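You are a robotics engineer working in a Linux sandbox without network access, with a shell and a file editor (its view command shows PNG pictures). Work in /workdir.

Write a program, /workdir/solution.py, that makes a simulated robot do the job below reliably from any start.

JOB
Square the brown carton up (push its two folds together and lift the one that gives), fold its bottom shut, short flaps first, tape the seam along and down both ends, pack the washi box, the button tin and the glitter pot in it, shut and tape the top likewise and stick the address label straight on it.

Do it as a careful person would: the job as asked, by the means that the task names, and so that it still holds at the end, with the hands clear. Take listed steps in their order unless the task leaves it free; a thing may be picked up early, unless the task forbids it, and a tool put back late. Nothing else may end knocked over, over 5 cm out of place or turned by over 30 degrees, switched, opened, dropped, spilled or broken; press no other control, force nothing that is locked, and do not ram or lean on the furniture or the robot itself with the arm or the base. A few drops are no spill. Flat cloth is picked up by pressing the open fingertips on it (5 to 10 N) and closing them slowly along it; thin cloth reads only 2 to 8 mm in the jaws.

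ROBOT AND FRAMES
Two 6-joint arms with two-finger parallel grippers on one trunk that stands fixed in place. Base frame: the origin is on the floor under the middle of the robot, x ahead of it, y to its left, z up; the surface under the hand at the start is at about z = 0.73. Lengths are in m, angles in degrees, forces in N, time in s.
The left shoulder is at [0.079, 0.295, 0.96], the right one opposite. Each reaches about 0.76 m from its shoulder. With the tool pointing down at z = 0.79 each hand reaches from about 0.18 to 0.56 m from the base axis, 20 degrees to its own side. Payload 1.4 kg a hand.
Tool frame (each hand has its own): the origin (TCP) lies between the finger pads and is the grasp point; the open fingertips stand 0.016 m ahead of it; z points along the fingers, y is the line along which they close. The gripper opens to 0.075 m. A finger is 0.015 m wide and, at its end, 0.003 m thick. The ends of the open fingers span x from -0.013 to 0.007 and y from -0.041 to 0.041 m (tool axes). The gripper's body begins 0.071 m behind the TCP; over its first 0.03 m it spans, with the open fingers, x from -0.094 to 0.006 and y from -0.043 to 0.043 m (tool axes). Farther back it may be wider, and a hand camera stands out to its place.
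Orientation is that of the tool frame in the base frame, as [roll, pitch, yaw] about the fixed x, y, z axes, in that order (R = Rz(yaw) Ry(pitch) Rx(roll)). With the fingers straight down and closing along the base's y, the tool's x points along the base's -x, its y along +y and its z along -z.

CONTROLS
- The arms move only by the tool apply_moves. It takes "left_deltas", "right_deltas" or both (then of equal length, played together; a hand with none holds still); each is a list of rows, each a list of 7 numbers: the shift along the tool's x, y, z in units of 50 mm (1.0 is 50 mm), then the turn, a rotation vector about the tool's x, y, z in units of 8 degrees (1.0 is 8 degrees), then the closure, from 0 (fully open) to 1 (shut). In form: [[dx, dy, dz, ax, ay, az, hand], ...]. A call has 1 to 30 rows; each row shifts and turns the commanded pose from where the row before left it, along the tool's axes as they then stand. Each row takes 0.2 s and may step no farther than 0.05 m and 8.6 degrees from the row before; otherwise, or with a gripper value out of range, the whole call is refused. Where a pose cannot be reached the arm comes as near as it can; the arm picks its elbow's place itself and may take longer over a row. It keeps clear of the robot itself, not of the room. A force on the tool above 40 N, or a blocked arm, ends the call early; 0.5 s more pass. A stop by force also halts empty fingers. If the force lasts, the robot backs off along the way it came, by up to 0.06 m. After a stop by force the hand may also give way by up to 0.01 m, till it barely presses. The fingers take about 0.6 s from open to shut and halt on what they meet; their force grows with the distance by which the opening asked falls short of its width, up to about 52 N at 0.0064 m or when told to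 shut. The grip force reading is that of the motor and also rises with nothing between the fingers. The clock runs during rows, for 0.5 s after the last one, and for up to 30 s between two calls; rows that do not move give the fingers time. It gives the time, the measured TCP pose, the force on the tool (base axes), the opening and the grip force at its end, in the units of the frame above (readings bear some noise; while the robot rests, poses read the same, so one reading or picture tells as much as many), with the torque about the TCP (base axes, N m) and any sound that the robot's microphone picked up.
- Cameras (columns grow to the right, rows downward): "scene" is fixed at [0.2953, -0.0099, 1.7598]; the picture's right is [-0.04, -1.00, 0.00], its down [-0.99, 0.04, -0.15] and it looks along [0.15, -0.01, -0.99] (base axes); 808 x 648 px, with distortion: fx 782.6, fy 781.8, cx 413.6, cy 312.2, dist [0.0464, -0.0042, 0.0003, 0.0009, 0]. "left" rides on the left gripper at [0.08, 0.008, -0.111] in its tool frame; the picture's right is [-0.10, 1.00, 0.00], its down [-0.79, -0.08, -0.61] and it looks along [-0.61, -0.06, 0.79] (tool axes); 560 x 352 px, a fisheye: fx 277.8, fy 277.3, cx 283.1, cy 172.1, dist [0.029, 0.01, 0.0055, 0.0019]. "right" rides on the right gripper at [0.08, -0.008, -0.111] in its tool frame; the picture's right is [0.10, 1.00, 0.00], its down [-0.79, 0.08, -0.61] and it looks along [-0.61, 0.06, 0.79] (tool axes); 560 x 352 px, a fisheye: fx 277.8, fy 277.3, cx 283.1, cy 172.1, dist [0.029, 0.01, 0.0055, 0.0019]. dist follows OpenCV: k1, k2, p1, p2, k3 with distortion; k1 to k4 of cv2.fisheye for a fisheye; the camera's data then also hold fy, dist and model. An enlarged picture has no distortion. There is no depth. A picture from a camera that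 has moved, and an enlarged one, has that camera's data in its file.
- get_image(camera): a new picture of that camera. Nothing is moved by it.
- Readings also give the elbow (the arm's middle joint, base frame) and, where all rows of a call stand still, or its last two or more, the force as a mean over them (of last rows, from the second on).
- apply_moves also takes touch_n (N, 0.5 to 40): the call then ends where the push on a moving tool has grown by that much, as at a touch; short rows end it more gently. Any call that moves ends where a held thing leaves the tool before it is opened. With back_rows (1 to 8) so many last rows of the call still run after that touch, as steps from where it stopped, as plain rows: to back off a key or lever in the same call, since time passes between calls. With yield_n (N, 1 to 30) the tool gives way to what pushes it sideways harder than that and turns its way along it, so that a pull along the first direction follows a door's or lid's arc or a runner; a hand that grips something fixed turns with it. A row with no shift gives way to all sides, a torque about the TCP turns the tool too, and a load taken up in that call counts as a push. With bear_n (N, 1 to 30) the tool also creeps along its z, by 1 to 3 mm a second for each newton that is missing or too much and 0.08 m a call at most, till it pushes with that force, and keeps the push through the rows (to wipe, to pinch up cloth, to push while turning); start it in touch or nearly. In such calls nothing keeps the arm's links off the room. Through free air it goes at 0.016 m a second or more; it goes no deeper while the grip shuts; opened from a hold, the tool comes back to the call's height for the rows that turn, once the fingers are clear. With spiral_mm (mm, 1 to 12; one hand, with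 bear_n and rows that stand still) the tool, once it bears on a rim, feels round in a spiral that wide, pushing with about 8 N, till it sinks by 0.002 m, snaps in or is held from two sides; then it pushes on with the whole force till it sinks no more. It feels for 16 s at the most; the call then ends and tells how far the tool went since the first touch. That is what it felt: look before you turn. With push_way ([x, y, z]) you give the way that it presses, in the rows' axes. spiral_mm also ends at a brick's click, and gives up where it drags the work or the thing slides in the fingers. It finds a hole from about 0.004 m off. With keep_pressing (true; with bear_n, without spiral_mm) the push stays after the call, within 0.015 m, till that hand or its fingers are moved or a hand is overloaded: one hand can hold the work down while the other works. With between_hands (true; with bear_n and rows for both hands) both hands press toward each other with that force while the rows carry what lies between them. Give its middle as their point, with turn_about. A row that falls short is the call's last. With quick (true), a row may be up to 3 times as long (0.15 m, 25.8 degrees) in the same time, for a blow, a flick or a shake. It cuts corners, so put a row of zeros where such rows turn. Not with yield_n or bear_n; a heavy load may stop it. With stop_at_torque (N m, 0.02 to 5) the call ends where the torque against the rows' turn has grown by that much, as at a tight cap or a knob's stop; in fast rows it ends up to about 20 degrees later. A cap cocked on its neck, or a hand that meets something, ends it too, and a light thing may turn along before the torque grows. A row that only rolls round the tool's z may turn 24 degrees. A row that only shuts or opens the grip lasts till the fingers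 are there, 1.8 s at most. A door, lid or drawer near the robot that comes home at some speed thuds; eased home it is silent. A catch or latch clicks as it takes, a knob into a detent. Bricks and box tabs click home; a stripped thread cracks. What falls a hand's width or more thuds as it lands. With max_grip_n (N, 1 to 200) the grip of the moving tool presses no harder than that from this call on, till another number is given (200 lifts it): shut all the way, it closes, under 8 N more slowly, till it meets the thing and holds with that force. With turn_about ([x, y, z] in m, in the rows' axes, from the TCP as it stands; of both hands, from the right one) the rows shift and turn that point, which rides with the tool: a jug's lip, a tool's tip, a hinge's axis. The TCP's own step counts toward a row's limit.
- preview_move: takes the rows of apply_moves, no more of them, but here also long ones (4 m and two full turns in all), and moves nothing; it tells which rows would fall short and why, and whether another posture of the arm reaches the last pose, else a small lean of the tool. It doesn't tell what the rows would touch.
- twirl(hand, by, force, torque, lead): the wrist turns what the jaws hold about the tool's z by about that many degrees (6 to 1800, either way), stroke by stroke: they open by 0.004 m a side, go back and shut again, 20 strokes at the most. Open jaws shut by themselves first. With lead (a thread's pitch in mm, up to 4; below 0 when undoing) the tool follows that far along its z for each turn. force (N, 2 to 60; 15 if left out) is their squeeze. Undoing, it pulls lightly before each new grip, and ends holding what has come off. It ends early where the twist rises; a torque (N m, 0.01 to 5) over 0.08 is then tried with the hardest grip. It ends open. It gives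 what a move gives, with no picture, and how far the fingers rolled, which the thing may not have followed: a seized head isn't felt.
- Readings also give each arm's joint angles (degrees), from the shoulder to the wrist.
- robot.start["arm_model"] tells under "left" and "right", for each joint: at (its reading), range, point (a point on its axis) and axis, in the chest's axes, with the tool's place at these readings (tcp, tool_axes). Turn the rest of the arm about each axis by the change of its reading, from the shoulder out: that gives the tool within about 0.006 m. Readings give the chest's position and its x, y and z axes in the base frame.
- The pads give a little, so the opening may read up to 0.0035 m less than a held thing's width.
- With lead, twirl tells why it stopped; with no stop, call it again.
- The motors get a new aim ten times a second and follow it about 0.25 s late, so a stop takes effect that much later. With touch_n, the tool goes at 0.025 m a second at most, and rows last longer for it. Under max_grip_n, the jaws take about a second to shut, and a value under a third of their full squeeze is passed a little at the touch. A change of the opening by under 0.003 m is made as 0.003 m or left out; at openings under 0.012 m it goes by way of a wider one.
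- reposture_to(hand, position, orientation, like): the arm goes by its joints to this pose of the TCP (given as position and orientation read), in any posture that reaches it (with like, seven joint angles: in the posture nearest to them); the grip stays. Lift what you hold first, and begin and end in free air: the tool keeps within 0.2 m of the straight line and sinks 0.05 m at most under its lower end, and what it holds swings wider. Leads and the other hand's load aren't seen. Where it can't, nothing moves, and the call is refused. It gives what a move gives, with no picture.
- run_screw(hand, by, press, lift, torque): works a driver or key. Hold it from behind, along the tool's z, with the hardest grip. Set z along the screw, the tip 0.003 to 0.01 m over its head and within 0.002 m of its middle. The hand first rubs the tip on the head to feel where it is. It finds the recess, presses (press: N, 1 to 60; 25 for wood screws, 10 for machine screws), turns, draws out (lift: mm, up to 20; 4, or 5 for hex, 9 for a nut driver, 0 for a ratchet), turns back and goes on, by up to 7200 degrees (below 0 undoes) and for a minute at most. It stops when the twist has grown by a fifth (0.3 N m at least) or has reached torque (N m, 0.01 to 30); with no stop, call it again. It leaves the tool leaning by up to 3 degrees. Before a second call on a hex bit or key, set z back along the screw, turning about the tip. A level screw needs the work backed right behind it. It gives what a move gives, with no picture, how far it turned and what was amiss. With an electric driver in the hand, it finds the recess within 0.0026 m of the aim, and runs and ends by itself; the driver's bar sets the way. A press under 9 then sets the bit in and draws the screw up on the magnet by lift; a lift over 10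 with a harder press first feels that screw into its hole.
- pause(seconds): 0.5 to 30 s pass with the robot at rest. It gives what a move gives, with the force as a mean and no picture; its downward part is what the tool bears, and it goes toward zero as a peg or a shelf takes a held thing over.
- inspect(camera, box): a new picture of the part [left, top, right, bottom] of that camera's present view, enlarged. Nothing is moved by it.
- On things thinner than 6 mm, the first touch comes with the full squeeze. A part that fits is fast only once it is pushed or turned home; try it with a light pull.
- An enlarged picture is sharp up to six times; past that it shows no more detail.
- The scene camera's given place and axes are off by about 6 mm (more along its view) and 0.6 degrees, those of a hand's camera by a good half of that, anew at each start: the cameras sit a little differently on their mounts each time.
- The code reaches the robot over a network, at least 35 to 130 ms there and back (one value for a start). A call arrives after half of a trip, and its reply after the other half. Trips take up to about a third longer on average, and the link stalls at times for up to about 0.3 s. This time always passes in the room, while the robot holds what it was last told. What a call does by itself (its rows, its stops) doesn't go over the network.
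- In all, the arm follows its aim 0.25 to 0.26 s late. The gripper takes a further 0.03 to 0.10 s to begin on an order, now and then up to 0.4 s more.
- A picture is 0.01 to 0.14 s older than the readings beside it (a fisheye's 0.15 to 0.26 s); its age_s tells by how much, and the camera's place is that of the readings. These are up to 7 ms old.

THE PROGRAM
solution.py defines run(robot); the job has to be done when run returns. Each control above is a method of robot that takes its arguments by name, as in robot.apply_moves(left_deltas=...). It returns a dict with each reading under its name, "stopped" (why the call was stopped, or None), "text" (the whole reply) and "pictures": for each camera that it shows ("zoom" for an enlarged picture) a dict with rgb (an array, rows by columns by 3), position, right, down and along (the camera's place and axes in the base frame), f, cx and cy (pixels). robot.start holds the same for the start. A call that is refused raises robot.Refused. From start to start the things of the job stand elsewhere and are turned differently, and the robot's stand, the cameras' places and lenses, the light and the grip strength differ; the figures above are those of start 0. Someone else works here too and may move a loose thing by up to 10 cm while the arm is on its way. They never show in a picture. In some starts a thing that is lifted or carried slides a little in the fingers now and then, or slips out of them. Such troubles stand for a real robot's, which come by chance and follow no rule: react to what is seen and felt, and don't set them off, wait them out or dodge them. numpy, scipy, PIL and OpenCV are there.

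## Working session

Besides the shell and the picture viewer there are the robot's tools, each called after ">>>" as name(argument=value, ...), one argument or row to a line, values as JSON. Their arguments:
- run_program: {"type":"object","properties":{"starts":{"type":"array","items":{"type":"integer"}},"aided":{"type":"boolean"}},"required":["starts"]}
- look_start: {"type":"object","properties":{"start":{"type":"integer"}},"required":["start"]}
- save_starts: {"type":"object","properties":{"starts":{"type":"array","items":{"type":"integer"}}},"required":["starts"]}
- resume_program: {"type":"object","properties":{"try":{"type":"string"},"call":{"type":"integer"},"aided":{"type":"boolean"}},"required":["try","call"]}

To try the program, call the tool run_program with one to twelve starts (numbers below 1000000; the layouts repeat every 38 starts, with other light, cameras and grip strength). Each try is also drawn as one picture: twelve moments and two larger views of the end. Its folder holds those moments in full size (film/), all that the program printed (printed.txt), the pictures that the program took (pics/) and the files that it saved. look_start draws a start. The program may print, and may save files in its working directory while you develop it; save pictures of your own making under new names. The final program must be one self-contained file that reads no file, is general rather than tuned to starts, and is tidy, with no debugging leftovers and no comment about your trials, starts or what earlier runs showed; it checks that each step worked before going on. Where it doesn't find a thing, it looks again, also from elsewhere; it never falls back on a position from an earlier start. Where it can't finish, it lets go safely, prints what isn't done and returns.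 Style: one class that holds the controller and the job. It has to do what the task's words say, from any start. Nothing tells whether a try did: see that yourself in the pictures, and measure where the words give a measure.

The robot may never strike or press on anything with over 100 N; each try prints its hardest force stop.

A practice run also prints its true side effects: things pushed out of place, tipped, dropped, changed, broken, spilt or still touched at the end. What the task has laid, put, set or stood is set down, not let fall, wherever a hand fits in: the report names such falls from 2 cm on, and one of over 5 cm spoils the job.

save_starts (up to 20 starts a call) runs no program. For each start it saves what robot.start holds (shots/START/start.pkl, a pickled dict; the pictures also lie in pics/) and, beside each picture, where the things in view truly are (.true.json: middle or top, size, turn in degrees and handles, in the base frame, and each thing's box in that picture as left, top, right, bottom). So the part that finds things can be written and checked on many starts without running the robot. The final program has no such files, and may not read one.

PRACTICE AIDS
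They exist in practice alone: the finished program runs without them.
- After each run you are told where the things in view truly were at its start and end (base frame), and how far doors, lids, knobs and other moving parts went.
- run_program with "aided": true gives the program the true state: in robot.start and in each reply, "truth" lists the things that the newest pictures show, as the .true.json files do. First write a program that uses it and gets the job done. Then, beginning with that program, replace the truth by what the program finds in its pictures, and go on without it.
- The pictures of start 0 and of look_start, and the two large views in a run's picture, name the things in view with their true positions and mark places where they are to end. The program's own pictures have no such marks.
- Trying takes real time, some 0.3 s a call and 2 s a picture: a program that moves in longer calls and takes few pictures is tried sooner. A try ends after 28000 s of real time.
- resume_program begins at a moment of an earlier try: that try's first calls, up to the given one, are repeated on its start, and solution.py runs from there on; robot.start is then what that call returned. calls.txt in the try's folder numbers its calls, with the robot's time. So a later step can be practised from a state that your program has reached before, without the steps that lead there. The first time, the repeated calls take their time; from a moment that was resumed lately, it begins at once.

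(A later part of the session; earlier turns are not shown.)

```bash
cd /workdir && cat src/50_tape.py src/60_pack.py
```

```text
    # The tape gun

    def gun_grasp(self, handle, yaw, hold, up=0):
        """The pose that holds the lying gun by its handle. hold gives the tool's axes in those of the gun."""
        return handle + turn(Z, yaw) @ GUN_GRIP + up * Z, turn(Z, yaw) @ hold

    def take_gun(self, hold):
        self.closure['right'] = OPEN
        for _ in range(6):
            if hold is TAPING_HOLD and margin('right', *self.gun_grasp(*self.gun, hold)) < 3:
                self.carry_gun(self.gun_rest)
            expected = self.gun[0]
            self.swing(right=self.gun_grasp(*self.gun, hold, 0.14))
            self.move(right=self.gun_grasp(*self.gun, hold, 0.08))
            self.trim('right')
            if not self.sight_gun():
                self.find_gun()
            elif np.linalg.norm(self.gun[0] - expected) < 0.03:
                self.move(0.015, right=[self.gun_grasp(*self.gun, hold, up) for up in (0.05, 0)])
                self.grip(right=SHUT)
                if abs(self.now['right_opening'] - HANDLE_WIDTH) < 0.006:
                    self.hold, self.load['right'] = hold, (hold.T @ (GUN_MIDDLE - GUN_GRIP), GUN_WEIGHT * Z)
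                    self.shift(0.015, right=0.075 * Z)
                    return
                self.grip(right=OPEN)
                self.shift(right=0.1 * Z)
        raise RuntimeError('the tape gun could not be taken')

    def lay_gun(self, place):
        self.pivot['right'] = FINGERTIP * Z
        self.swing(right=self.gun_grasp(*place, self.hold, 0.075))
        self.move(0.015, right=self.gun_grasp(*place, self.hold, 0.035))
        self.trim('right')
        self.move(0.008, right=self.gun_grasp(*place, self.hold, 0.005))
        self.load['right'] = 0 * Z, 0 * Z
        self.move(0.004, 2, right=self.gun_grasp(*place, self.hold))
        self.grip(right=OPEN)
        self.gun, self.hold = place, None
        self.shift(right=0.12 * Z)

    def carry_gun(self, place):
        self.take_gun(CARRYING_HOLD)
        taken = self.gun
        self.lay_gun(place)
        return taken

    def roller_at(self, along, up, pitch, across=0):
        """The tool pose that puts the middle of the gun's roller at a point by the seam. At pitch 0 the gun hangs down."""
        seam = turn(Z, self.yaw) @ Y
        nose, side = -cos(pitch) * Z - sin(pitch) * seam, sin(pitch) * Z - cos(pitch) * seam
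        gun = np.column_stack([nose, side, np.cross(nose, side)])
        return self.at(across, along, up) + gun @ (GUN_GRIP - ROLLER), gun @ TAPING_HOLD

    def hold_down(self):
        """Presses both long flaps shut under the open left fingers."""
        axes = slanting('left', 48, -1, self.yaw) @ turn(Z, 180)
        self.closure['left'] = OPEN
        self.swing(left=tip(self.at(0, 0.07, 0.1), axes))
        self.move(left=tip(self.at(0, 0.07, 0.06), axes))
        self.trim('left')
        self.move(0.008, left=[tip(self.at(0, 0.07, 0.03), axes), (*tip(self.at(0, 0.07, 0), axes), -20 * Z)])

    def tape_half(self):
        """Rolls tape up the right end of the carton and along the seam past the middle, then tears it off."""
        def roller(along, up, inward=0, down=0):
            return (*self.roller_at(along, up, -20, across), inward * turn(Z, self.yaw) @ Y - down * Z)

        wall, top, across = -HALF_LENGTH - ROLLER_RADIUS, ROLLER_RADIUS, 0
        self.hold_down()
        self.take_gun(TAPING_HOLD)
        self.shift(right=0.1 * Z)
        self.pivot['right'] = TAPING_HOLD.T @ (ROLLER - GUN_GRIP)
        self.swing(right=roller(wall - 0.07, 0.05))
        self.move(right=[roller(wall - 0.04, 0.02), roller(wall - 0.035, -0.062)])
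        self.trim('right')
        across = -self.roller_offset()
        self.move(0.008, right=[roller(wall - 0.025, -0.062), roller(wall, -0.062, 12)])
        self.move(0.005, right=[roller(wall, -0.02, 12), roller(wall, 0.008, 10)])
        self.move(0.005, right=[roller(wall + 0.015, top, 6, 12), roller(wall + 0.02, top, 0, 15)])
        self.move(0.006, right=roller(0.025, top, 2, 15))
        self.move(0.015, right=[roller(0.02, 0.04), roller(-0.02, 0.12)])
        self.move(right=roller(wall - 0.07, 0.1))
        self.move(left=(self.goal['left'][0] + 0.1 * Z, self.goal['left'][1], 0 * Z))
        self.lay_gun(self.gun_rest)

    # The goods

    def others(self, name):
        return [block for other, block in self.things.items() if other != name]

    def grasp(self, thing, yaw, lean):
        """The pose that takes a thing by its sides, the camera toward yaw + 180 and lowered by the lean."""
        length, width, height = thing.size
        offset = [0.45 * (width - length), 0, FINGERTIP * cos(lean) - 0.011 - 0.2 * height]
        return thing.top + turn(Z, yaw) @ offset, leaning('left', 0, lean, yaw)

    def best_grasp(self, hand, name, thing, leans):
        """Worth, yaw and lean of the best way to take a thing. The worth is below zero where there is none."""
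        def worth(yaw, lean):
            position, axes = self.grasp(thing, yaw, lean)
            reach = min(margin(hand, position + up * Z, axes) for up in (0, 0.07)) - 2
            return reach if reach < 0 else min(1.5 * reach, 1000 * clearance(position, axes, blocks) - 5, 20) * (1 - abs(lean) / 150)

        blocks = self.others(name)
        yaws = range(-180, 180, 12) if thing.size[0] == thing.size[1] else (thing.yaw, thing.yaw + 180)
        return max((worth(yaw, lean), yaw, lean) for yaw in yaws for lean in leans)

    def take(self, hand, name, yaw, lean):
        """Lifts a thing a little. False where the fingers did not get it."""
        position, axes = self.grasp(self.things[name], yaw, lean)
        self.closure[hand] = OPEN
        self.travel(hand, position + 0.065 * Z, axes)
        self.trim(hand)
        self.move(0.012, **{hand: (position + self.sight(hand, name), axes)})
        self.grip(12, **{hand: SHUT})
        self.shift(0.015, **{hand: 0.07 * Z})
        return self.holds(hand, name)

    def holds(self, hand, name):
        return abs(self.now[hand + '_opening'] - GOODS[name][1]) < 0.008

    def travel(self, hand, position, axes):
        """Goes to a pose by way of a height that clears the open carton."""
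        here, facing = self.goal[hand]
        self.move(**{hand: (np.r_[here[:2], max(here[2], self.ceiling(hand, here, facing))], facing)})
        self.swing(**{hand: (np.r_[position[:2], self.ceiling(hand, position, axes)], axes)})
        self.move(**{hand: (position, axes)})

    def ceiling(self, hand, position, axes):
        near = distance(np.r_[position[:2], TABLE], self.things['carton'])
        return max(position[2], np.interp(near, [0.1, 0.2], [0.975, 0.9]))

    def set_down(self, hand, name, pose):
        """Lowers a held thing from a little above a pose, lets go of it and draws the hand up."""
        self.move(0.015, **{hand: (pose[0] + 0.02 * Z, pose[1])})
        self.trim(hand)
        self.move(0.006, **{hand: (pose[0] - 0.002 * Z, pose[1])})
        self.grip(**{hand: 1 - (GOODS[name][1] + 0.012) / 0.075})
        self.shift(0.015, **{hand: 0.055 * Z})

    def free_spot(self, hand, name, lean):
        """Where a hand at this lean can put a thing so that the right hand can take it for the carton."""
        best = 0, None, None
        for x in self.place[0] + np.arange(-0.05, 0.11, 0.035):
            for y in np.arange(-0.145, -0.04, 0.02):
                for yaw in range(-120, 121, 30):
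                    spot = Block(np.array([x, y, TABLE + GOODS[name][2]]), yaw, GOODS[name])
                    position, axes = self.grasp(spot, yaw, lean)
                    worth = min(1.5 * margin(hand, position + 0.07 * Z, axes) - 3, 1.5 * margin(hand, position, axes) - 3,
                                1000 * clearance(position, axes, self.others(name)) - 5, 25,
                                1000 * min(distance(spot.top, block) for block in self.others(name)) - 500 * spot.size[0] - 15)
                    if worth > best[0]:
                        worth = min(worth, self.best_grasp('right', name, spot, [SLOTS[name][2]])[0])
                        best = max(best, (worth, spot, yaw), key=lambda choice: choice[0])
        return best[1:]

    def bring_near(self, hand, name, yaw, lean):
        """Moves a thing to where the right hand reaches it with the fingers down."""
        spot, turned = self.free_spot(hand, name, lean)
        if spot is None:
            raise RuntimeError(f'there is no room for the {name} beside the carton')
        if self.take(hand, name, yaw, lean):
            position, axes = self.grasp(spot, turned, lean)
            self.travel(hand, position + 0.06 * Z, axes)
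            self.set_down(hand, name, (position, axes))
            self.things[name] = spot

    def draw_near(self, name):
        """Draws a thing that no hand can take toward the left arm, under its fingertips."""
        def pressing(point, roll):
            heading = np.degrees(np.arctan2(point[1] - 0.3, point[0] - 0.06))
            poses = [tip(point, leaning('left', 0, lean, heading) @ turn(Z, roll)) for lean in range(10, 61, 5)]
            return next((pose for pose in poses if margin('left', pose[0] + 0.04 * Z, pose[1]) > 5), poses[-1])

        def worth(by, roll):
            way = [thing.top + part * by for part in (0, 0.33, 0.67, 1)]
            room = min(min(distance(point, block) for point in way[1:] for block in blocks) - thing.size[0] / 2,
                       *(clearance(*pressing(point, roll), blocks) for point in way))
            return 4 * min(room, 0.015) - max(np.hypot(way[-1][0] - 0.06, way[-1][1] - 0.3), 0.5) - 0.1 * np.linalg.norm(by)

        thing, blocks = self.things[name], self.others(name)
        by, roll = max(((length * turn(Z, heading) @ X, roll) for length in (0.05, 0.1, 0.15, 0.2)
                        for heading in range(90, 271, 15) for roll in (-90, 90)), key=lambda choice: worth(*choice))
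        position, axes = pressing(thing.top, roll)
        self.closure['left'] = SHUT
        self.travel('left', position + 0.03 * Z, axes)
        self.trim('left')
        self.move(0.008, left=[(position, axes)] + [(*pressing(thing.top + part * by, roll), -7 * Z) for part in (0, 0.33, 0.67, 1)])
        self.move(left=(*pressing(thing.top + by + 0.05 * Z, roll), 0 * Z))

    def put_in(self, name, yaw):
        """Takes a thing with the right hand and sets it on the carton's floor."""
        across, along, lean = SLOTS[name]

        def over(across, along, up):
            spot = Block(self.at(across, along, 0) * [1, 1, 0] + (FLOOR + GOODS[name][2] + up) * Z, 0, GOODS[name])
            return self.grasp(spot, self.yaw - 90, lean)

        entry = 0.8 * along - 0.007
        if self.take('right', name, yaw, lean):
            self.travel('right', *over(0, entry, 0.19))
            self.trim('right')
            self.move(0.02, right=[over(0, entry, 0.07), over(across, along, 0.055)])
            self.set_down('right', name, over(across, along, 0))
            self.move(0.02, right=[over(0, entry, 0.08), over(0, entry, 0.19)])

    def pack(self, name):
        for _ in range(7):
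            self.find_goods()
            thing = self.things[name]
            if distance(thing.top, self.things['carton']) == 0:
                return
            worth, yaw, _ = self.best_grasp('right', name, thing, [SLOTS[name][2]])
            if worth > 3:
                self.put_in(name, yaw)
                continue
            (worth, yaw, lean), hand = max((self.best_grasp(hand, name, thing, range(20, 45, 6)), hand) for hand in HANDS)
            if worth > 0:
                self.bring_near(hand, name, yaw, lean)
            else:
                self.draw_near(name)
        raise RuntimeError(f'the {name} is not in the carton')
```

```bash
cd /workdir && cat src/70_label.py src/80_job.py dev/wrap.py
```

```text
    # The label

    def pinch(self, middle, yaw, way, tilt, shift=0 * Z):
        """The pose that holds a label by its free end, which points toward yaw - 90, shifted in the label's axes.

        way tells from how far round the side the fingers come, how steeply, and which way the camera points."""
        side, slope, flip = way
        frame = turn(Z, yaw)
        axes = frame @ turn(Y, -slope * np.sign(side)) @ turn(X, -tilt) @ turn(Z, side) @ axes_from(Y, flip * X)
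        return tip(middle + frame @ (shift + [0.018 * sin(side), -0.041 - 0.007 * abs(sin(side)), 0]), axes)

    def peeling(self, middle, yaw, way, tilt):
        """Poses above the label's free end, before it, on it, and on the way off the feeder."""
        back = -0.04 * turn(Z, way[0] / 2) @ Y
        return [self.pinch(middle, yaw, way, tilt, shift) for shift in (
            back + 0.09 * Z, back, 0 * Z, 0.02 * Z - 0.004 * Y, 0.05 * Z - 0.012 * Y, 0.1 * Z - 0.02 * Y)]

    def laying(self, middle, yaw, way):
        """Poses that lower the drooping label till its far half lies flat."""
        way = way[0], 5 * (abs(way[0]) > 45), way[2]
        return [self.pinch(middle, yaw, way, tilt, back * Y + up * Z) for back, up, tilt in (
            (0.02, 0.11, 15), (0.018, 0.06, 15), (0.012, 0.04, 20), (0.005, 0.022, 28), (0, 0.009, 33))]

    def dabbing(self, hand, point, up=0):
        return tip(point + up * Z, leaning(hand, 25, 10))

    def plan_laying(self, hand, way, place):
        """Cost, yaw and side of the seam of the best way to lay the label on the carton at a place."""
        other, choices = HANDS[hand == 'left'], [(np.inf, 0, 1)]
        for yaw in self.yaw + np.arange(0, 360, 15):
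            for flap in (np.sign(way[0]),) if abs(way[0]) > 25 else (1, -1):
                middle = np.r_[place[:2], UPRIGHT] + flap * LABEL_OFFSET * turn(Z, yaw) @ X
                poses, pin = self.laying(middle, yaw, way), self.dabbing(other, middle + 0.035 * turn(Z, yaw) @ Y)
                reach = min(margin(hand, *poses[0]), margin(hand, *poses[-1]), margin(other, *pin))
                if reach > 9 and SIDE[hand] * poses[-1][1][1, 2] < -0.3 and gap(poses[-1], pin) > 0.01 \
                        and clearance(*poses[-1], self.others('carton')) > 0.02:
                    choices.append((abs(wrap(yaw - self.yaw, 180)) / 10 - min(reach, 25) / 2, yaw, flap))
        return min(choices)

    def plan_label(self, middle, yaw):
        """The hand, way and tilt with which to take the label, and the carton's place and yaw for laying it."""
        ways = [(side, slope, flip) for side in range(-90, 91, 10) for slope in ((0, 8, 16, 24) if side else (0,))
                for flip in ((1, -1) if abs(side) < 25 else (np.sign(side),))]
        takes = []
        for hand in HANDS:
            for way in ways:
                for tilt in range(0, 61, 10):
                    reach = min(margin(hand, *pose) for pose in self.peeling(middle, yaw, way, tilt)[1:5])
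                    if reach > 4:
                        takes.append((0.4 * abs(way[0]) + max(0, tilt - 20) + 2 * way[1] - 2 * min(reach, 12), hand, way, tilt))
        for _, hand, way, tilt in sorted(takes):
            poses = self.peeling(middle, yaw, way, tilt)[1:3]
            for y in (self.place[1], -0.25, -0.33):
                place = np.array([self.place[0], y, TABLE])
                carton = Block(place + WALL * Z, 0, (0.25, 0.25, WALL))
                if min(clearance(*pose, [carton, self.things['leaflet'], self.things['wall']]) for pose in poses) > 0.02:
                    cost, turned, flap = self.plan_laying(hand, way, place)
                    if cost < np.inf:
                        return hand, way, tilt, place, turned, flap
        raise RuntimeError('the label is out of reach')

    def peel_label(self, hand, way, tilt):
        poses = self.peeling(*self.find_label(), way, tilt)
        self.closure[hand] = 0.47
        self.travel(hand, *poses[0])
        self.move(0.02, **{hand: poses[1]})
        self.trim(hand)
        self.trim(hand)
        self.move(0.008, **{hand: poses[2]})
        self.grip(**{hand: SHUT})
        self.move(0.008, **{hand: poses[3:]})

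    def lay_label(self, hand, way, yaw, flap):
        """Lays the label on a long flap, pins it with the other hand and lets go."""
        other, yaw = HANDS[hand == 'left'], yaw + wrap(self.yaw - yaw, 180)
        frame = turn(Z, yaw)
        middle = self.rim + 0.004 * Z + flap * LABEL_OFFSET * frame @ X
        poses = self.laying(middle, yaw, way)
        self.travel(hand, *poses[0])
        self.move(0.015, **{hand: poses[1]})
        self.trim(hand)
        self.move(0.008, **{hand: poses[2:]})
        for _ in range(3):
            seen, turned = self.sight_label(middle, yaw)
            if abs(turned - yaw) < 2 and np.linalg.norm(seen - middle) < 0.006:
                break
            position, axes = self.goal[hand]
            back = turn(Z, yaw - turned)
            self.move(0.008, 3, **{hand: (middle + back @ (position - seen), back @ axes)})
        pin = middle + 0.035 * frame @ Y
        self.closure[other] = SHUT
        self.travel(other, *self.dabbing(other, pin, 0.04))
        self.trim(other)
        self.move(0.008, **{other: [self.dabbing(other, pin), (*self.dabbing(other, pin), -12 * Z)]})
        self.grip(**{hand: 0.85})
        self.shift(0.008, **{hand: frame @ [0, -0.04, 0.012]})
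        self.shift(**{hand: frame @ [0, -0.03, 0.08]})
        self.park(hand)
        self.press_label(other, middle, frame)

    def press_label(self, hand, middle, frame):
        """Dabs the label down all over, from its pinned end on."""
        dabs = [(*self.dabbing(hand, middle + 0.035 * frame @ Y, 0.014), 0 * Z)]
        for row, along in enumerate(np.linspace(0.046, -0.046, 6)):
            for across in np.array([-0.024, 0, 0.024]) * (-1) ** row:
                point = middle + frame @ [across, along, 0]
                dabs += [(*self.dabbing(hand, point, up), -force * Z) for up, force in ((0.014, 0), (0, 12), (0, 12), (0.014, 0))]
        self.move(0.012, **{hand: dabs})
        self.shift(**{hand: 0.08 * Z})

    def stick_label(self):
        self.things['carton'] = Block(self.rim, self.yaw, (2 * HALF_WIDTH, 2 * HALF_LENGTH, WALL))
        hand, way, tilt, place, yaw, flap = self.plan_label(*self.find_label())
        self.arrange(self.place, wrap(yaw - self.yaw, 180))
        self.arrange(place, wrap(yaw - self.yaw, 180))
        self.peel_label(hand, way, tilt)
        self.lay_label(hand, way, yaw, flap)

    # The job

    def recover(self):
        """Draws the hands back after a stop, and puts down what they hold."""
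        for hand in HANDS:
            self.sag[hand], self.push[hand] = (np.zeros(3), np.eye(3)), np.zeros(3)
        if self.hold is not None and self.now['right_opening'] > 0.01:
            self.shift(left=0.08 * Z, right=0.08 * Z)
            self.lay_gun(self.gun_rest)
        self.hold, self.pivot['right'], self.load['right'] = None, FINGERTIP * Z, (0 * Z, 0 * Z)
        self.shift(left=0.1 * Z, right=0.1 * Z)
        self.park()

    def insist(self, step, done, tries=3):
        """Repeats a step till a look shows that it has worked."""
        for _ in range(tries):
            try:
                step()
            except InterruptedError:
                self.recover()
            if done():
                return
        raise RuntimeError(f'{step.__name__.replace("_", " ")} did not work')

    def prepare(self):
        """Looks the table over, chooses the work place and clears the tape gun from it."""
        self.calibrate()
        edge, self.things['wall'], self.things['leaflet'] = find_room(self.look())
        self.find_goods()
        nearest = min(self.things[name].top[1] - np.hypot(*self.things[name].size[:2]) / 2 for name in (*GOODS, 'feeder'))
        front = np.array([edge, np.clip(nearest - 0.19, -0.2, -0.15), TABLE])
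        self.place = np.r_[np.clip(edge + min(0.2, distance(front, self.things['leaflet']) - 0.2), 0.405, 0.47), front[1:]]
        self.gun_rest = np.array([np.clip(edge + 0.07, 0.3, 0.4), -0.65, HANDLE_HEIGHT]), 24
        self.find_gun()
        self.gun_home = self.carry_gun(self.gun_rest)

    def open_carton(self):
        def placed():
            self.find_tube()
            return np.linalg.norm(self.tube[0] - self.place) < 0.03 and abs(self.tube[1]) < 10

        self.find_tube()
        self.insist(lambda: self.slide_flat(*self.tube[:2]), placed)
        self.insist(lambda: self.square_up(*self.tube[:2]), lambda: self.find_tube() > 70)
        self.insist(lambda: self.stand_up(self.crease(), self.tube[1]), lambda: self.find_carton(UPENDED) is not None)

    def fold(self):
        def fold_short_flaps():
            self.spread_long_flaps()
            self.fold_short_flaps()

        self.insist(fold_short_flaps, lambda: self.find_carton()[:2].min() > 45)
        self.insist(self.fold_long_flaps, lambda: self.find_carton()[2:].min() > 35)

    def tape(self):
        for by in (0, -180):
            self.arrange(self.place, wrap(HEADING - self.yaw, 180) + by)
            self.insist(self.tape_half, self.half_taped)

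    def close_bottom(self):
        self.fold()
        self.tape()
        self.arrange(self.place, wrap(HEADING - self.yaw, 180))
        self.insist(lambda: self.turn_over(np.array([self.place[0], -0.34, TABLE])), lambda: self.find_carton(UPRIGHT) is not None)

    def pack_goods(self):
        for name in GOODS:
            self.pack(name)

    def close_top(self):
        self.find_carton()
        self.arrange(self.place, wrap(HEADING - self.yaw, 180))
        self.fold()
        self.tape()

    def put_gun_back(self):
        self.find_carton()
        self.arrange(self.place, 0)
        self.carry_gun(self.gun_home)

    def work(self):
        steps = [self.prepare, self.open_carton, self.close_bottom, self.pack_goods, self.close_top, self.stick_label, self.put_gun_back]
        try:
            while steps:
                steps[0]()
                steps.pop(0)
        except (RuntimeError, InterruptedError, self.robot.Refused) as trouble:
            print(f'Stopped because {trouble}. Not done:', ', '.join(step.__name__.replace('_', ' ') for step in steps))
            self.recover()
        self.park()

# ---------------------------------------------------------------- dev
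import pickle, glob, copy
np.set_printoptions(precision=3,suppress=True,linewidth=220)
class Proxy:
    def __init__(s,robot,dev): s._r=robot;s._d=dev;s.start=robot.start;s.Refused=robot.Refused
    def __getattr__(s,k):
        f=getattr(s._r,k)
        def call(**kw):
            r=f(**kw);s._d.n+=1;s._d.after(k,kw,r);s._d.save();return r
        return call
SKIP={'robot','now','f','sf','n','start'}
class Dev(Packer):
    aided=True
    def __init__(s,robot,run=None,call=0,old=False):
        s.n=call;s._lf=open('looks.pkl','wb');s.f=open('log.txt','w');s.sf=open('state.pkl','wb');s.truth={};s.watch=True
        for t in robot.start.get('truth',[]): s.truth[t['name']]=t
        Packer.__init__(s,Proxy(robot,s))
        if run:
            f=open(glob.glob(f'/workdir/runs/{run}/state.pkl')[0],'rb');now=s.truth
            if old:
                st=pickle.load(f)[call];s.aim=st['cmd'];s.closure=st['g'];s.sag=st['bias'];s.goal=dict(s.aim);s.truth={t['name']:t for t in st['truth']}
            else:
                try:
                    while True:
                        n,d,r=pickle.load(f)
                        if n==call: s.__dict__.update(d);st=r
                except EOFError: pass
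            if hasattr(s,'things'): s.things={n:Block(*q) for n,q in s.things.items()}
            s.truth.update(now if type(robot).__name__!='Fake' else {})
            if type(robot).__name__=='Fake': robot.set(s.aim);s.now=dict(robot.r)
    def save(s):
        pickle.dump((s.n,{k:({n:tuple(q) for n,q in v.items()} if k=='things' else v) for k,v in s.__dict__.items() if k not in SKIP and not k.startswith('_') and not callable(v)},{k:v for k,v in s.now.items() if k not in('pictures','text','truth','arm_model')}),s.sf);s.sf.flush()
    def log(s,*a): print(*a,file=s.f,flush=True)
    def after(s,name,kw,r):
        for t in r.get('truth',[]): s.truth[t['name']]=t
        s._last=r.get('truth',[])
        if name in('get_image','inspect') and not s.fake(): s.note(name,kw,r)
        if name!='apply_moves': return s.log(f'{s.n:3d} {name}',*[v for v in kw.values()])
        import sys
        f=sys._getframe(2)
        while f.f_code.co_name in('play','move','swing','shift','grip','trim','through'): last=f.f_code.co_name;f=f.f_back
        s.now=r
        for h in HANDS:
            if h+'_deltas' not in kw: continue
            p,R=s.pose(h);t=p+R@s.pivot[h];a=s.goal[h]
            s.log(f"{s.n:3d} {r['clock']:.0f} {f.f_code.co_name[:9]}:{last[:2]} {h[0]}",np.round(t*1000).astype(int),'e',np.round((t-a[0]-a[1]@s.pivot[h])*1000).astype(int),np.round(turn_vector(R@a[1].T)).astype(int),'F',np.round(r[h+'_contact_force']).astype(int),'o',round(r[h+'_opening']*1000),'m',round(margin(h,*s.aim[h])),r['stopped'] or '',*[f'{k[:70]}:{str(v)[:90]}' for k,v in r.items() if k not in('stopped','text','clock','truth','pictures','arm_model') and not k.startswith(('left_','right_','chest')) and 'allow' not in k and 'so far' not in k])
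        if s.watch and 'truth' in r: s.angles()
    def angles(s):
        T=s.truth;n=lambda k:round(T.get('brown carton '+k,{}).get('now',-999));t=T.get('brown carton',{})
        line=' '.join(map(str,['      wall',n('left wall'),'B',[n(k+' bottom flap') for k in('left','right','front','back')],'T',[n(k+' top flap') for k in('left','right','front','back')],T.get('brown carton inside',{}).get('top'),t.get('yaw'),t.get('tilt')])).replace(', ',',')
        if line!=getattr(s,'_line',''): s.log(line);s._line=line
    def pic(s,cam='scene'): return s.robot.get_image(camera=cam)['pictures'][cam]
    def zoom_at(s,p,size,start=22):
        c=pickle.load(open(f'/workdir/shots/{start}/start.pkl','rb'))['pictures']['scene'];d=np.array(p)-c['position'];z=d@c['along'];u=c['cx']+c['f']*(d@c['right'])/z;v=c['cy']+c['f']*(d@c['down'])/z;w=c['f']*size/z/2
        return s.robot.inspect(camera='scene',box=[int(v) for v in(max(0,u-w),max(0,v-w*.8),min(808,u+w),min(648,v+w*.8))])
    def true_box(s):
        T=s.truth;t=T['brown carton inside'];return np.array([*t['top'][:2],TABLE]),wrap(t['yaw']+90,180)
    def fake(s): return type(s.robot._r).__name__=='Fake'
    def note(s,name,kw,r):
        import sys
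        f=sys._getframe(2);names=[]
        while f and len(names)<6: names.append(f.f_code.co_name);f=f.f_back
        names=[n for n in names if n not in('look','glance','call','after','<lambda>')]
        pickle.dump(dict(n=s.n,by=names,cam=kw.get('camera'),kind=name,truth=r.get('truth'),all=copy.deepcopy(s.truth),pose={h:s.pose(h) for h in HANDS},opening={h:s.now[h+'_opening'] for h in HANDS},
            **{k:getattr(s,k,None) for k in('rim','yaw','place','gun','tube','level','flaps','hold')}),s._lf);s._lf.flush()
    def true_rim(s,z):
        c=[];T={t['name']:t for t in s._last};ref=s.truth['brown carton inside']['top'] if 'brown carton inside' in T else None
        if 'brown carton inside' in T: t=T['brown carton inside'];c=[(np.array(t['top']),t['yaw'])]
        W={n:np.array(t['centre']) for n,t in T.items() if n=='brown carton' or n.startswith('brown') and(n.endswith('wall') or n.endswith('flap'))}
        if ref is None: ref=np.mean(list(W.values()),0)
        for n,t in T.items():
            if n=='brown carton': yaw=t['yaw'];d=0.0817*turn(Z,yaw)@Y
            elif n.startswith('brown') and n.endswith('wall'):
                v=np.array(t['centre'])-t['pivot'];yaw=np.degrees(np.arctan2(v[1],v[0]));d=turn(Z,yaw)@Y*(0.0817 if 'back' in n else 0.1117);yaw+=0 if 'back' in n else 90
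            else: continue
            c.append((min((np.array(t['centre'])+k*d for k in(1,-1)),key=lambda p:np.linalg.norm((p-ref)[:2])),yaw))
        if not c:
            for n,t in T.items():
                if n.endswith('flap') and('front' in n or 'back' in n) and t['pivot'][2]>z-0.02:
                    v=np.array(t['centre'])-t['pivot'];d=unit(v*[1,1,0]);c.append((np.array(t['pivot'])+0.0817*d,np.degrees(np.arctan2(d[1],d[0]))+90))
        y0=c[0][1];return np.r_[np.mean([p for p,_ in c],0)[:2],z],wrap(y0+np.mean([wrap(y-y0,180) for _,y in c])+90,180)
    def find_carton(s,level=None):
        s.level=level or s.level;s.park();s.look(np.r_[(s.rim if level is None else s.place-(0.15*Y if level==UPRIGHT else 0*Y))[:2],s.level-0.03])
        if s.fake():
            s.rim,s.yaw=(s.rim if level is None else np.r_[s.place[0],-.34 if level==UPRIGHT else s.place[1],level]),getattr(s,'yaw',0)
            if hasattr(s,'_to'): s.rim,s.yaw=np.r_[s._to[0][:2],s.level],wrap(s._to[1],180);del s._to
            s.flaps=np.full(4,60);return s.flaps
        T=s.truth;end='bottom' if s.level==UPENDED else 'top';S={t['name']:t for t in s._last}
        P=[t for n,t in S.items() if n.endswith(end+' flap')]
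        if not P or any(abs(t['pivot'][2]-s.level)>0.015 for t in P): s.log('      not standing',[t['pivot'] for t in P]);return None
        s.flaps=np.array([T[f'brown carton {k} {end} flap']['now'] for k in('left','right','front','back')])
        s.rim,s.yaw=s.true_rim(s.level+(0.004 if s.flaps[2:].min()>30 else 0));s.log('      rim',s.rim,round(s.yaw,1),s.flaps);return s.flaps
    def slide(s,place,by):
        a=Packer.slide(s,place,by)
        if s.fake(): s._to=place,s.yaw+a
        return a
    def find_tube(s):
        s.park();s.look(s.tube[0]-0.06*Y+0.03*Z,0.62) if hasattr(s,'tube') else s.look()
        if s.fake(): s.tube=s.place.copy(),0,90;return 90
        T=s.truth;t=T['brown carton'];s.tube=np.array([*t['centre'][:2],TABLE]),t['yaw']+90,T['brown carton left wall']['now'] if 'brown carton left wall' in {t['name'] for t in s._last} else 180-T['brown carton back wall']['now']
        s.log('      tube',s.tube,t['tilt']);return s.tube[2]
    def crease(s):
        if s.fake(): return s.place+[-0.048,-0.05,0.155]
        return np.array(s.truth['brown carton back wall']['centre'])-0.048*turn(Z,s.tube[1])@X
    def calibrate(s):
        s.park();s.look()
        t=s.truth.get('brown carton',{'centre':[.45,-.1],'yaw':-90});s.show_fingertips(np.array([*t['centre'][:2],TABLE]),t['yaw']+90)
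    def true_gun(s):
        t={t['name']:t for t in s._last}.get('red tape gun') if not s.fake() else {'handles':[getattr(s,'gun',[[0.456,-0.455,0.759]])[0]],'yaw':getattr(s,'gun',[0,-21])[1]}
        if not t or 'handles' not in t: s.log('      no gun',t);return False
        s.gun=np.r_[t['handles'][0][:2],HANDLE_HEIGHT],t['yaw'];s.log('      gun',t['handles'],t['yaw'],t.get('tilt'));return True
    def find_gun(s):
        s.closure['right']=OPEN;s.swing(right=tip([0.33,-0.53,0.99],DOWN));s.glance('right')
        if not s.true_gun(): raise RuntimeError('no gun')
    def sight_gun(s): s.glance('right');return s.true_gun()
    def roller_offset(s):
        s.look(s.tip_of('right')+0.08*Z,0.4)
        if s.fake(): return 0
        o=s.gun_log();return 0 if o is None else o[0]
    def half_taped(s):
        s.peek('right',s.at(0,-HALF_LENGTH,-0.02),s.at(-0.03,-HALF_LENGTH-0.17,0.08));s.find_carton();return True
    def find_label(s):
        s.park();t=s.truth['address label'];s.look(np.array(t['centre']),0.3);t=s.truth['address label'];s.label_log();return np.array(t['centre']),t['yaw']
    def sight_label(s,middle,yaw):
        s.look(middle,0.3);s.label_log()
        if s.fake(): return middle,yaw
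        t=s.truth['address label'];return np.r_[t['centre'][:2],middle[2]],yaw+wrap(t['yaw']-yaw,180)
    def gun_log(s):
        t={t['name']:t for t in s._last}.get('red tape gun')
        if not t or 'handles' not in t: return s.log('      no gun')
        c,yaw=s.rim,s.yaw;C=turn(Z,yaw)
        h=np.array(t['handles'][0]);d=unit(np.array(t['centre'])-h)
        w=s.pose('right')[1]@TAPING_HOLD.T@Z;w=unit(w-d*(w@d));u=turn(w,-10.8)@d;v=np.cross(w,u)
        r=h+0.231*u-0.034*v;o=C.T@(r-c*[1,1,0]-s.rim*Z)
        s.log('      roller true',np.round(o*1000).astype(int),'read',np.round(C.T@(s.tip_of('right')-c*[1,1,0]-s.rim*Z)*1000).astype(int),'phi',round(np.degrees(np.arctan2(-u@C@Y,-u[2]))),'side',round(np.degrees(np.arcsin(u@C@X)),1),'M',s.now['right_moment'])
        return o
    def find_goods(s):
        s.park();s.look();T=s.truth
        for n,size in GOODS.items():
            if n in T: t=T[n];s.things[n]=Block(np.array([*t['centre'][:2],t['centre'][2]+size[2]/2]),t['yaw'],size);s.log('      ',n,t['centre'],t['yaw'],t.get('tilt'),n in {t['name'] for t in s._last})
        t=T['address label'];s.things['feeder']=Block(np.r_[t['centre'][:2],LABEL_HEIGHT]+turn(Z,t['yaw'])@[0,0.014,0],t['yaw'],(0.12,0.142,0.075))
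        if s.fake() and getattr(s,'_in',0): s.things.update(s._in)
        if getattr(s,'level',0)==UPRIGHT: s.find_carton();s.things['carton']=Block(s.rim+FLAP*Z,s.yaw,(2*HALF_WIDTH+.01,2*HALF_LENGTH+.01,0.177))
    def set_down(s,hand,name,pose):
        Packer.set_down(s,hand,name,pose)
        if s.fake(): s.__dict__.setdefault('_in',{})[name]=Block(np.r_[pose[0][:2],TABLE+GOODS[name][2]],np.degrees(np.arctan2(*pose[1][[1,0],0])),GOODS[name])
    def draw_near(s,name):
        s.log('      draw near',name);Packer.draw_near(s,name)
        if s.fake(): print('draw',name);s.__dict__.setdefault('_in',{})[name]=s.things[name]._replace(top=s.tip_of('left')-0.05*Z)
    def plan_label(s,*a):
        r=Packer.plan_label(s,*a);s.log('      label plan',r)
        if s.fake(): print('label',r)
        return r
    def sight(s,hand,name):
        s.glance(hand);t=s.truth[name];d=(np.array(t['centre'])-s.things[name].top)*[1,1,0];s.log('      sight',d);return d if not s.fake() else 0*Z
    def peek(s,hand,at,eye):
        d=unit(np.array(at)-eye);c=np.array([-0.61,-0.06*SIDE[hand],0.79]);u=np.array([0.79,0.08*SIDE[hand],0.61]);P=[]
        for roll in range(0,360,15):
            R=turn(d,roll)@axes_from(d,Z)@axes_from(c,u).T;p=np.array(eye)-R@[0.08,0.008*SIDE[hand],-0.111];P.append((min(margin(hand,p,R),500*(p[2]-0.84)),roll,p,R))
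        m,_,p,R=max(P,key=lambda q:q[:2]);s.log('      peek',m,p)
        s.swing(**{hand:(p,R)});s.pic(hand)
    def label_log(s):
        T={t['name']:t for t in s._last} if hasattr(s,'_last') else {}
        s.log('      LABEL',{k:v for k,v in T.get('address label',{}).items() if k!='name'},[k for k in T if 'label' in k and k!='address label'],T.get('card mat',{}).get('centre'))
```

```bash
cd /workdir && cat dev/mk2.sh dev/dry2.py dev/ds.py dev/sm dev/keep.sh dev/mont.py tmp/a.py tmp/main.py; ls data runs | head -80; df -h /workdir | tail -1
```

```text
#!/bin/bash
cd /workdir; cat src/[1-8]*.py dev/wrap.py - > solution.py; python3 dev/dry2.py
import sys,pickle,os
import numpy as np
from scipy.spatial.transform import Rotation as Rot
os.chdir('/workdir/tmp');sys.path.insert(0,'/workdir')
import solution as S
C={};exec(open('/workdir/dev/caps.py').read(),C);DEV=[]
i0=S.Dev.__init__
def init(s,*a,**k):
    i0(s,*a,**k);s.n0=s.n;DEV.append(s)
S.Dev.__init__=init
class Fake:
    g={'left':0,'right':0}
    Refused=ValueError
    def __init__(s):
        s.start=pickle.load(open('/workdir/shots/'+os.environ.get('S','22')+'/start.pkl','rb'));s.r=dict(s.start);s.n=0;s.c={h:(np.array(s.r[h+'_position']),Rot.from_euler('xyz',s.r[h+'_orientation'],degrees=True).as_matrix()) for h in('left','right')}
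        import json;s.start['truth']=sum((json.load(open('/workdir/shots/'+os.environ.get('S','22')+f'/pics/000_{k}.true.json'))['things'] for k in('left','right','scene')),[]);s.r.pop('truth',0)
    def set(s,aim):
        for h,(p,R) in aim.items(): s.c[h]=p,R;s.r[h+'_position']=list(p+[0,0,max(0,0.731-p[2]-0.016*R[2,2])]);s.r[h+'_orientation']=list(Rot.from_matrix(R).as_euler('xyz',degrees=True))
    def apply_moves(s,**k):
        s.n+=1;n=0;W={h:[s.c[h]] for h in s.c}
        for h in('left','right'):
            p,R=s.c[h];worst=9
            for row in k.get(h+'_deltas',[]):
                assert np.linalg.norm(row[:3])<=1 and np.linalg.norm(row[3:6])*8<=8.6,row
                p=p+R@np.array(row[:3])*0.05;R=R@Rot.from_rotvec(np.array(row[3:6])*8,degrees=True).as_matrix()
                m=S.margin(h,p,R);W[h].append((p,R));s.g[h]=row[6]
                if m<worst: worst=m;w=(p,S.joints(h,p,R))
            if worst<-0.3: print('UNREACHABLE call',s.n,h,round(worst,1),w[0],np.round(w[1][0]),round(w[1][1],3))
            n=max(n,len(k.get(h+'_deltas',[])));s.set({h:(p,R)})
        G=[]
        for i in range(n+1):
            l,r=[W[h][min(i,len(W[h])-1)] for h in('left','right')]
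            A=C['arm_pts']('left',*l,s.g['left']);B=C['arm_pts']('right',*r,s.g['right'])
            if DEV and DEV[0].load['right'][1].any() and DEV[0].load['right'][0][0]>0: B=B+C['gun_pts'](*r)
            G.append(C['gap'](A,B))
        if min(G)<0.015: print('close call',s.n+(DEV[0].n0 if DEV else 0),'row',int(np.argmin(G)),'of',n,round(min(G)*1000),'mm')
        s.r['right_opening']=0.022;s.r['stopped']=None;s.r['clock']+=0.6+0.2*n;return dict(s.r)
    def get_image(s,camera): return dict(s.r,pictures=s.start['pictures'])
    def pause(s,**k): return dict(s.r)
    def inspect(s,**k): return dict(s.r,pictures={'zoom':s.start['pictures']['scene']})
e0=S.eased
def eased(h,p,R,piv):
    q,Q=e0(h,p,R,piv);k=np.linalg.norm(S.turn_vector(R.T@Q))
    if k>4: print('eased call',f.n+1,h,round(k),np.round(S.joints(h,p,R)[0]),round(S.joints(h,p,R)[1],3))
    return q,Q
S.eased=eased
for k in('catch_fold','raise_fold','take'):
    if hasattr(S.Packer,k): setattr(S.Packer,k,(lambda g:lambda *a:g(*a) or True)(getattr(S.Packer,k)))
f=Fake();S.run(f);print('dry ok',f.n,'calls',round(f.r['clock']),'s')
# dataset access: for d in looks('076*','find_carton'): d['camera'] (developed), d['T'] (truth by name)
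import sys,glob,pickle,os,json,time
sys.path.insert(0,'/workdir/dev');import cam
from PIL import Image
for _f in sorted(glob.glob('/workdir/src/1*.py')): exec(open(_f).read())
np.set_printoptions(precision=3,suppress=True,linewidth=200)
def records(run):
    f=open(run+'/looks.pkl','rb');R=[]
    try:
        while True: R.append(pickle.load(f))
    except EOFError: pass
    P=sorted(glob.glob(run+'/*.png'),key=lambda p:int(os.path.basename(p).split('_')[0]))
    for d,p in zip(R,P[len(P)-len(R):]): d['file']=p;d['run']=os.path.basename(run);d['T']={t['name']:t for t in d['truth'] or []};d['name']=d['run'].replace('_start','/')+':'+str(d['n'])
    return R
def looks(pattern='*',by=None):
    for run in sorted(glob.glob('/workdir/data/'+pattern)):
        R=records(run);W={}
        for d in R:
            if by and not any(b in d['by'][:2] for b in by.split()): continue
            k=d['cam']
            if k not in W: W[k]=(d.get('wood') or {}).get(k)
            if W[k] is None: W[k]=table_tint(cam.load(R[0]['file'] if k=='scene' else f'{run}/000_{k}.png'))
            c=cam.load(d['file']);c['tints']=tints(c['rgb'])-W[k];d['camera']=c
            yield d
def draw(c,parts,color=(0,255,0),im=None):
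    im=c['rgb'].copy() if im is None else im
    for p in parts: cv2.polylines(im,[cv2.convexHull((project(c,p)*16).astype(np.int32))],True,color,1,cv2.LINE_AA,4)
    return im
def crop(im,c,parts,pad=25):
    u=project(c,np.vstack(parts));m=(u.min(0)+u.max(0))/2;h=(u.max(0)-u.min(0)).max()/2+pad
    return cv2.getRectSubPix(im,(int(2*h),int(2*h)),tuple(map(float,m)))
def show(ims,cols=5,w=380,names=None):
    ims=[cv2.resize(i,(w,int(w*i.shape[0]/i.shape[1])),interpolation=cv2.INTER_AREA) for i in ims];h=max(i.shape[0] for i in ims)
    W=np.zeros((h*((len(ims)+cols-1)//cols),w*cols,3),np.uint8)
    for k,i in enumerate(ims):
        if names: cv2.putText(i,names[k],(2,12),0,0.42,(255,255,0))
        W[k//cols*h:k//cols*h+i.shape[0],k%cols*w:k%cols*w+w]=i
    Image.fromarray(W).save('/workdir/tmp/m.png')
def true_rim(T,z):
    c=[];ref=T['brown carton inside']['top'] if 'brown carton inside' in T else None
    if 'brown carton inside' in T: t=T['brown carton inside'];c=[(np.array(t['top']),t['yaw'])]
    W={n:np.array(t['centre']) for n,t in T.items() if n=='brown carton' or n.startswith('brown') and(n.endswith('wall') or n.endswith('flap'))}
    if ref is None: ref=np.mean(list(W.values()),0)
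    for n,t in T.items():
        if n=='brown carton': yaw=t['yaw'];d=0.0817*turn(Z,yaw)@Y
        elif n.startswith('brown') and n.endswith('wall'):
            v=np.array(t['centre'])-t['pivot'];yaw=np.degrees(np.arctan2(v[1],v[0]));d=turn(Z,yaw)@Y*(0.0817 if 'back' in n else 0.1117);yaw+=0 if 'back' in n else 90
        else: continue
        c.append((min((np.array(t['centre'])+k*d for k in(1,-1)),key=lambda p:np.linalg.norm((p-ref)[:2])),yaw))
    if not c: return np.full(3,np.nan),np.nan
    return np.r_[np.mean([p for p,_ in c],0)[:2],z],wrap(c[0][1]+90,180)
def overlay(c,parts,col=(0,255,0),im=None):
    im=c['rgb'].copy() if im is None else im;im[cv2.morphologyEx(render(c,parts),cv2.MORPH_GRADIENT,np.ones((2,2)))>0]=col;return im
def board(d):
    t=d['all']['address label'];return [cuboid(np.r_[t['centre'][:2],MAT]+turn(Z,t['yaw'])@[0,-0.072,0],t['yaw'],(.2,.35,.006))]
def shot(s,k='scene'):
    c=cam.load(f'/workdir/shots/{s}/pics/000_{k}.png');c['tints']=tints(c['rgb'])-table_tint(c)
    return c,{t['name']:t for q in('left','right','scene') for t in json.load(open(f'/workdir/shots/{s}/pics/000_{q}.true.json'))['things']},{t['name'] for t in json.load(open(f'/workdir/shots/{s}/pics/000_{k}.true.json'))['things']}
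#!/bin/bash
# summary of a run's log: dev/sm 076_start13 [pattern]
cd /workdir; sed 's/\[ */[/g; s/  */ /g; s/-999/?/g; s/array//g; s/np.float64//g' runs/$1*/log.txt | grep -E "${2:-^ (rim|tube|gun|roller|not|no gun|sight|draw|label|LABEL)|stopped|out of|leant}" | cut -c1-${3:-170}
#!/bin/bash
# copy the pictures and look records of new runs to data/
cd /workdir; mkdir -p data
for d in runs/*; do b=$(basename $d); [ -s $d/looks.pkl ] && [ -d $d/pics ] && [ ! -d data/$b ] && { mkdir data/$b; cp $d/looks.pkl $d/pics/* data/$b/; }; done; du -sh data
import sys,glob,os
from PIL import Image, ImageDraw
# usage: mont.py run pattern [cols] [width]
def last(): return sorted(glob.glob('/workdir/runs/*'),key=lambda p:int(os.path.basename(p).split('_')[0]))[-1]
run=sys.argv[1]
run=last() if run=='L' else glob.glob(f'/workdir/runs/{run}*')[0]
fs=[]
for p in sys.argv[2].split(','): fs+=sorted(glob.glob(f'{run}/{p}'))
cols=int(sys.argv[3]) if len(sys.argv)>3 else 2
w=int(sys.argv[4]) if len(sys.argv)>4 else 700
if len(sys.argv)>5: fs=eval('fs['+sys.argv[5]+']')
ims=[Image.open(f).convert('RGB') for f in fs]
ims=[i.resize((w,int(i.height*w/i.width)),Image.LANCZOS) for i in ims]
rows=[ims[i:i+cols] for i in range(0,len(ims),cols)]
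H=sum(max(i.height for i in r) for r in rows)
W=Image.new('RGB',(w*cols,H));y=0;k=0
for r in rows:
    for j,i in enumerate(r):
        W.paste(i,(j*w,y));ImageDraw.Draw(W).text((j*w+3,y+3),os.path.basename(fs[k]),fill=(255,255,0));k+=1
    y+=max(i.height for i in r)
W.save('/workdir/tmp/m.png');print(run,len(fs),W.size)
exec(open('/workdir/dev/ds.py').read())
f0=fit_solids
def fit_solids(*a):
    global Q;r=f0(*a);Q=round(float(r[1]),2);ims.append(crop(overlay(a[0],a[2](*r[0])),a[0],a[2](*r[0]),15) if a[0].get('model')!='fisheye' else overlay(a[0],a[2](*r[0]))[:,100:452].copy()) if len(a[1])>1 else 0;return r
ims=[]
for r in('077_start5','077_start13','077_start0','077_start22','077_start12','077_start18'):
    S=[]
    for k,d in enumerate(looks(r,'show_fingertips')):
        c=d['camera'];v=fit_fingers(shrunk(c,2),*d['pose'][HANDS[k//2]]);ray=d['pose'][HANDS[k//2]][0]-c['position'];S.append(v-ray*v[2]/ray[2])
    off=np.mean(S,0);print(r,'fingers',np.round(np.array(S)[:,:2]*1000).astype(int).tolist())
    def fix(d): d['camera']['position']=d['camera']['position']-off;return d['camera']
    mm=lambda v:np.round(np.array(v)[:2]*1000).astype(int)
    d=next(looks(r,'find_goods'));c=fix(d);T=d['all'];t0=time.time();f=fit_feeder(c,[.55,.2,.78],(.27,.25));t=T['address label']
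    print('  label',mm(f[0]-t['centre']),round(wrap(f[1]-t['yaw']),1),Q,end=' ')
    for n in GOODS:
        b=fit_thing(c,n,np.r_[(f[0]-.15*turn(Z,f[1])@Y)[:2],MAT+GOODS[n][2]],(.15,.15));print(n[:6],b and mm(b.top-T[n]['centre']),b and n[0]=='w' and round(wrap(b.yaw-T[n]['yaw'],180),1) or '',Q,end=' ')
    print(round(time.time()-t0,1));print('  gun',end=' ')
    for d in looks(r,'find_gun sight_gun'):
        g=fit_gun(d['camera'],*(d['gun'] or (np.array([.38,-.52,.759]),0)));t=d['T']['red tape gun'];print(g and(mm(g[0]-t['handles'][0]),round(wrap(g[1]-t['yaw']),1).item()),Q,end=' ')
    print('\n  tube',end=' ')
    for d in list(looks(r,'find_tube'))[:3]:
        t=d['all'].get('brown carton')
        if not t: continue
        s,m,yaw,sh=fit_tube(fix(d),board(d),[(x,y,yaw,sh) for x in(.38,.46,.54) for y in(-.32,-.24,-.16) for yaw in(-25,0,25) for sh in(2,90)])
        print(mm(m-t['centre']),round(wrap(yaw-t['yaw']-90),1),round(sh),end=' | ')
    print('\n  rim',end=' ')
    for d in list(looks(r,'find_carton'))[1:4]:
        rim,yaw=true_rim(d['T'],UPENDED);s,R,Yw,sh,F=fit_carton(fix(d),board(d),UPENDED,d['place']);print(mm(R-rim),end=' ')
    print()
show(ims,8,240)
def run(robot):
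    b=Dev(robot);b.work()
data:
076_start13
076_start5
077_start0
077_start12
077_start13
077_start18
077_start22
077_start5

runs:
003_start30
004_start30
005_start2
006_start33
007_start33
008_start33
009_start33
010_start15
011_start26
012_start26
013_start26
014_start26
015_start22
016_start22
017_start22
018_start22
019_start22
020_start22
021_start22
022_start22
023_start22
024_start22
025_start22
026_start22
027_start22
028_start22
029_start22
030_start22
031_start22
032_start22
033_start22
034_start22
035_start22
036_start22
037_start22
038_start22
039_start22
040_start22
041_start22
042_start22
043_start22
044_start22
045_start22
046_start22
047_start22
048_start22
049_start22
050_start22
051_start22
052_start22
053_start22
054_start22
055_start22
056_start22
057_start22
058_start22
059_start22
060_start22
061_start22
062_start22
063_start22
064_start22
065_start22
066_start22
067_start22
068_start22
069_start22
070_start22
071_start22
/dev/vda        252G  2.2G   79G   3% /
```

```bash
cd /workdir && for s in 5 13 0; do echo == $s; dev/sm 077_start$s 'tape_half|roller|rim' 150 | tail -14; done
```

```text
== 5
 rim [0.402 -0.173 0.911] 16.4 [87.3 87.3 52.5 52.5]
136 274 tape_half:sh r [341 -634 908] e [3 -4 -4] [-1 0 -1] F [1 0 -7] o 22 m 21 
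137 279 tape_half:sw r [449 -355 961] e [-8 5 0] [2 2 -1] F [3 -3 -2] o 22 m 31 
138 280 tape_half:mo r [435 -322 852] e [-12 5 3] [1 2 1] F [0 -1 -1] o 22 m 34 
139 281 tape_half:tr r [449 -327 849] e [1 0 0] [0 -1 0] F [0 -1 -2] o 22 m 35 
 roller true [-3 -172 -66] read [1 -161 -62] phi -17 side 0.5 M [0.01, 0.02, 0.07]
141 284 tape_half:mo r [438 -277 853] e [-3 15 4] [2 -1 3] F [4 -11 -3] o 22 m 29 
142 288 tape_half:mo r [438 -269 928] e [-2 24 9] [4 -1 2] F [2 -5 -6] o 22 m 31 heard:rip, rip
143 291 tape_half:mo r [429 -304 888] e [-6 -31 -35] [-6 2 -2] F [3 -2 -3] o 22 m 47 heard:snap
144 296 tape_half:mo r [423 -270 876] e [26 -122 -47] [-22 -4 -4] F [7 -13 -1] o 22 m 51 
145 299 tape_half:mo r [420 -194 1030] e [10 -2 -1] [0 -2 -1] F [-2 2 -8] o 22 m 55 heard:rip, snap
146 301 tape_half:mo r [471 -365 1012] e [11 -6 1] [-1 -1 -2] F [-4 5 -9] o 22 m 33 
147 303 tape_half:mo l [390 -112 1014] e [8 -6 3] [-2 -2 0] F [0 0 -2] o 75 m 43 
 rim [0.397 -0.163 0.911] 14.5 [89.7 89.9 88.2 89.7]
== 13
 rim [0.435 -0.136 0.907] -7.1 [0. 0.1 0. 0.5]
 rim [0.44 -0.135 0.907] -2.3 [60.4 68.4 -1.2 -1.7]
 rim [0.448 -0.141 0.911] -4.8 [88.3 88.3 52.6 52.4]
 rim [0.459 -0.171 0.911] 15.5 [87.3 87.3 51.9 52. ]
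143 287 tape_half:sh r [377 -639 912] e [11 3 0] [0 -3 0] F [0 0 -1] o 0 m 20 stopped in row 4 (right hand): the held thing left the tool; the command
 rim [0.462 -0.175 0.911] 15.5 [87.3 87.4 52.7 52.2]
== 0
 rim [0.47 -0.15 0.911] 15.5 [87.3 87.3 52.2 52.1]
139 272 tape_half:sh r [422 -641 907] e [4 -8 -5] [-2 -1 0] F [0 -1 -7] o 22 m 16 
140 277 tape_half:sw r [513 -332 956] e [-9 6 -5] [2 2 -1] F [2 -2 -3] o 22 m 39 
141 279 tape_half:mo r [496 -300 845] e [-16 5 -4] [1 2 1] F [-1 0 -3] o 22 m 42 
142 280 tape_half:tr r [514 -306 849] e [2 -1 0] [0 -1 0] F [-1 -1 -3] o 22 m 43 
 roller true [1 -159 -60] read [1 -162 -62] phi -21 side 1.5 M [-0.03, 0.02, 0.05]
144 283 tape_half:mo r [507 -262 854] e [5 9 5] [1 -2 2] F [6 -12 -3] o 22 m 36 
145 286 tape_half:mo r [479 -219 941] e [-23 52 22] [9 3 4] F [-1 2 -6] o 22 m 38 heard:rip, rip
146 289 tape_half:mo r [486 -238 919] e [-11 14 -4] [3 3 1] F [2 -1 8] o 22 m 53 
147 294 tape_half:mo r [472 -130 919] e [10 -4 -4] [-1 -1 0] F [4 -3 8] o 22 m 62 heard:rip, rip, rip
148 297 tape_half:mo r [489 -173 1034] e [14 -3 3] [0 -2 -1] F [-4 1 -9] o 22 m 61 heard:snap
149 299 tape_half:mo r [535 -343 1013] e [13 -5 2] [-1 -2 -2] F [-6 4 -10] o 22 m 29 
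150 301 tape_half:mo l [456 -87 1017] e [5 -5 6] [-1 -2 -1] F [0 0 1] o 75 m 22 
 rim [0.468 -0.144 0.911] 13.2 [90. 90. 90.3 90.3]
```

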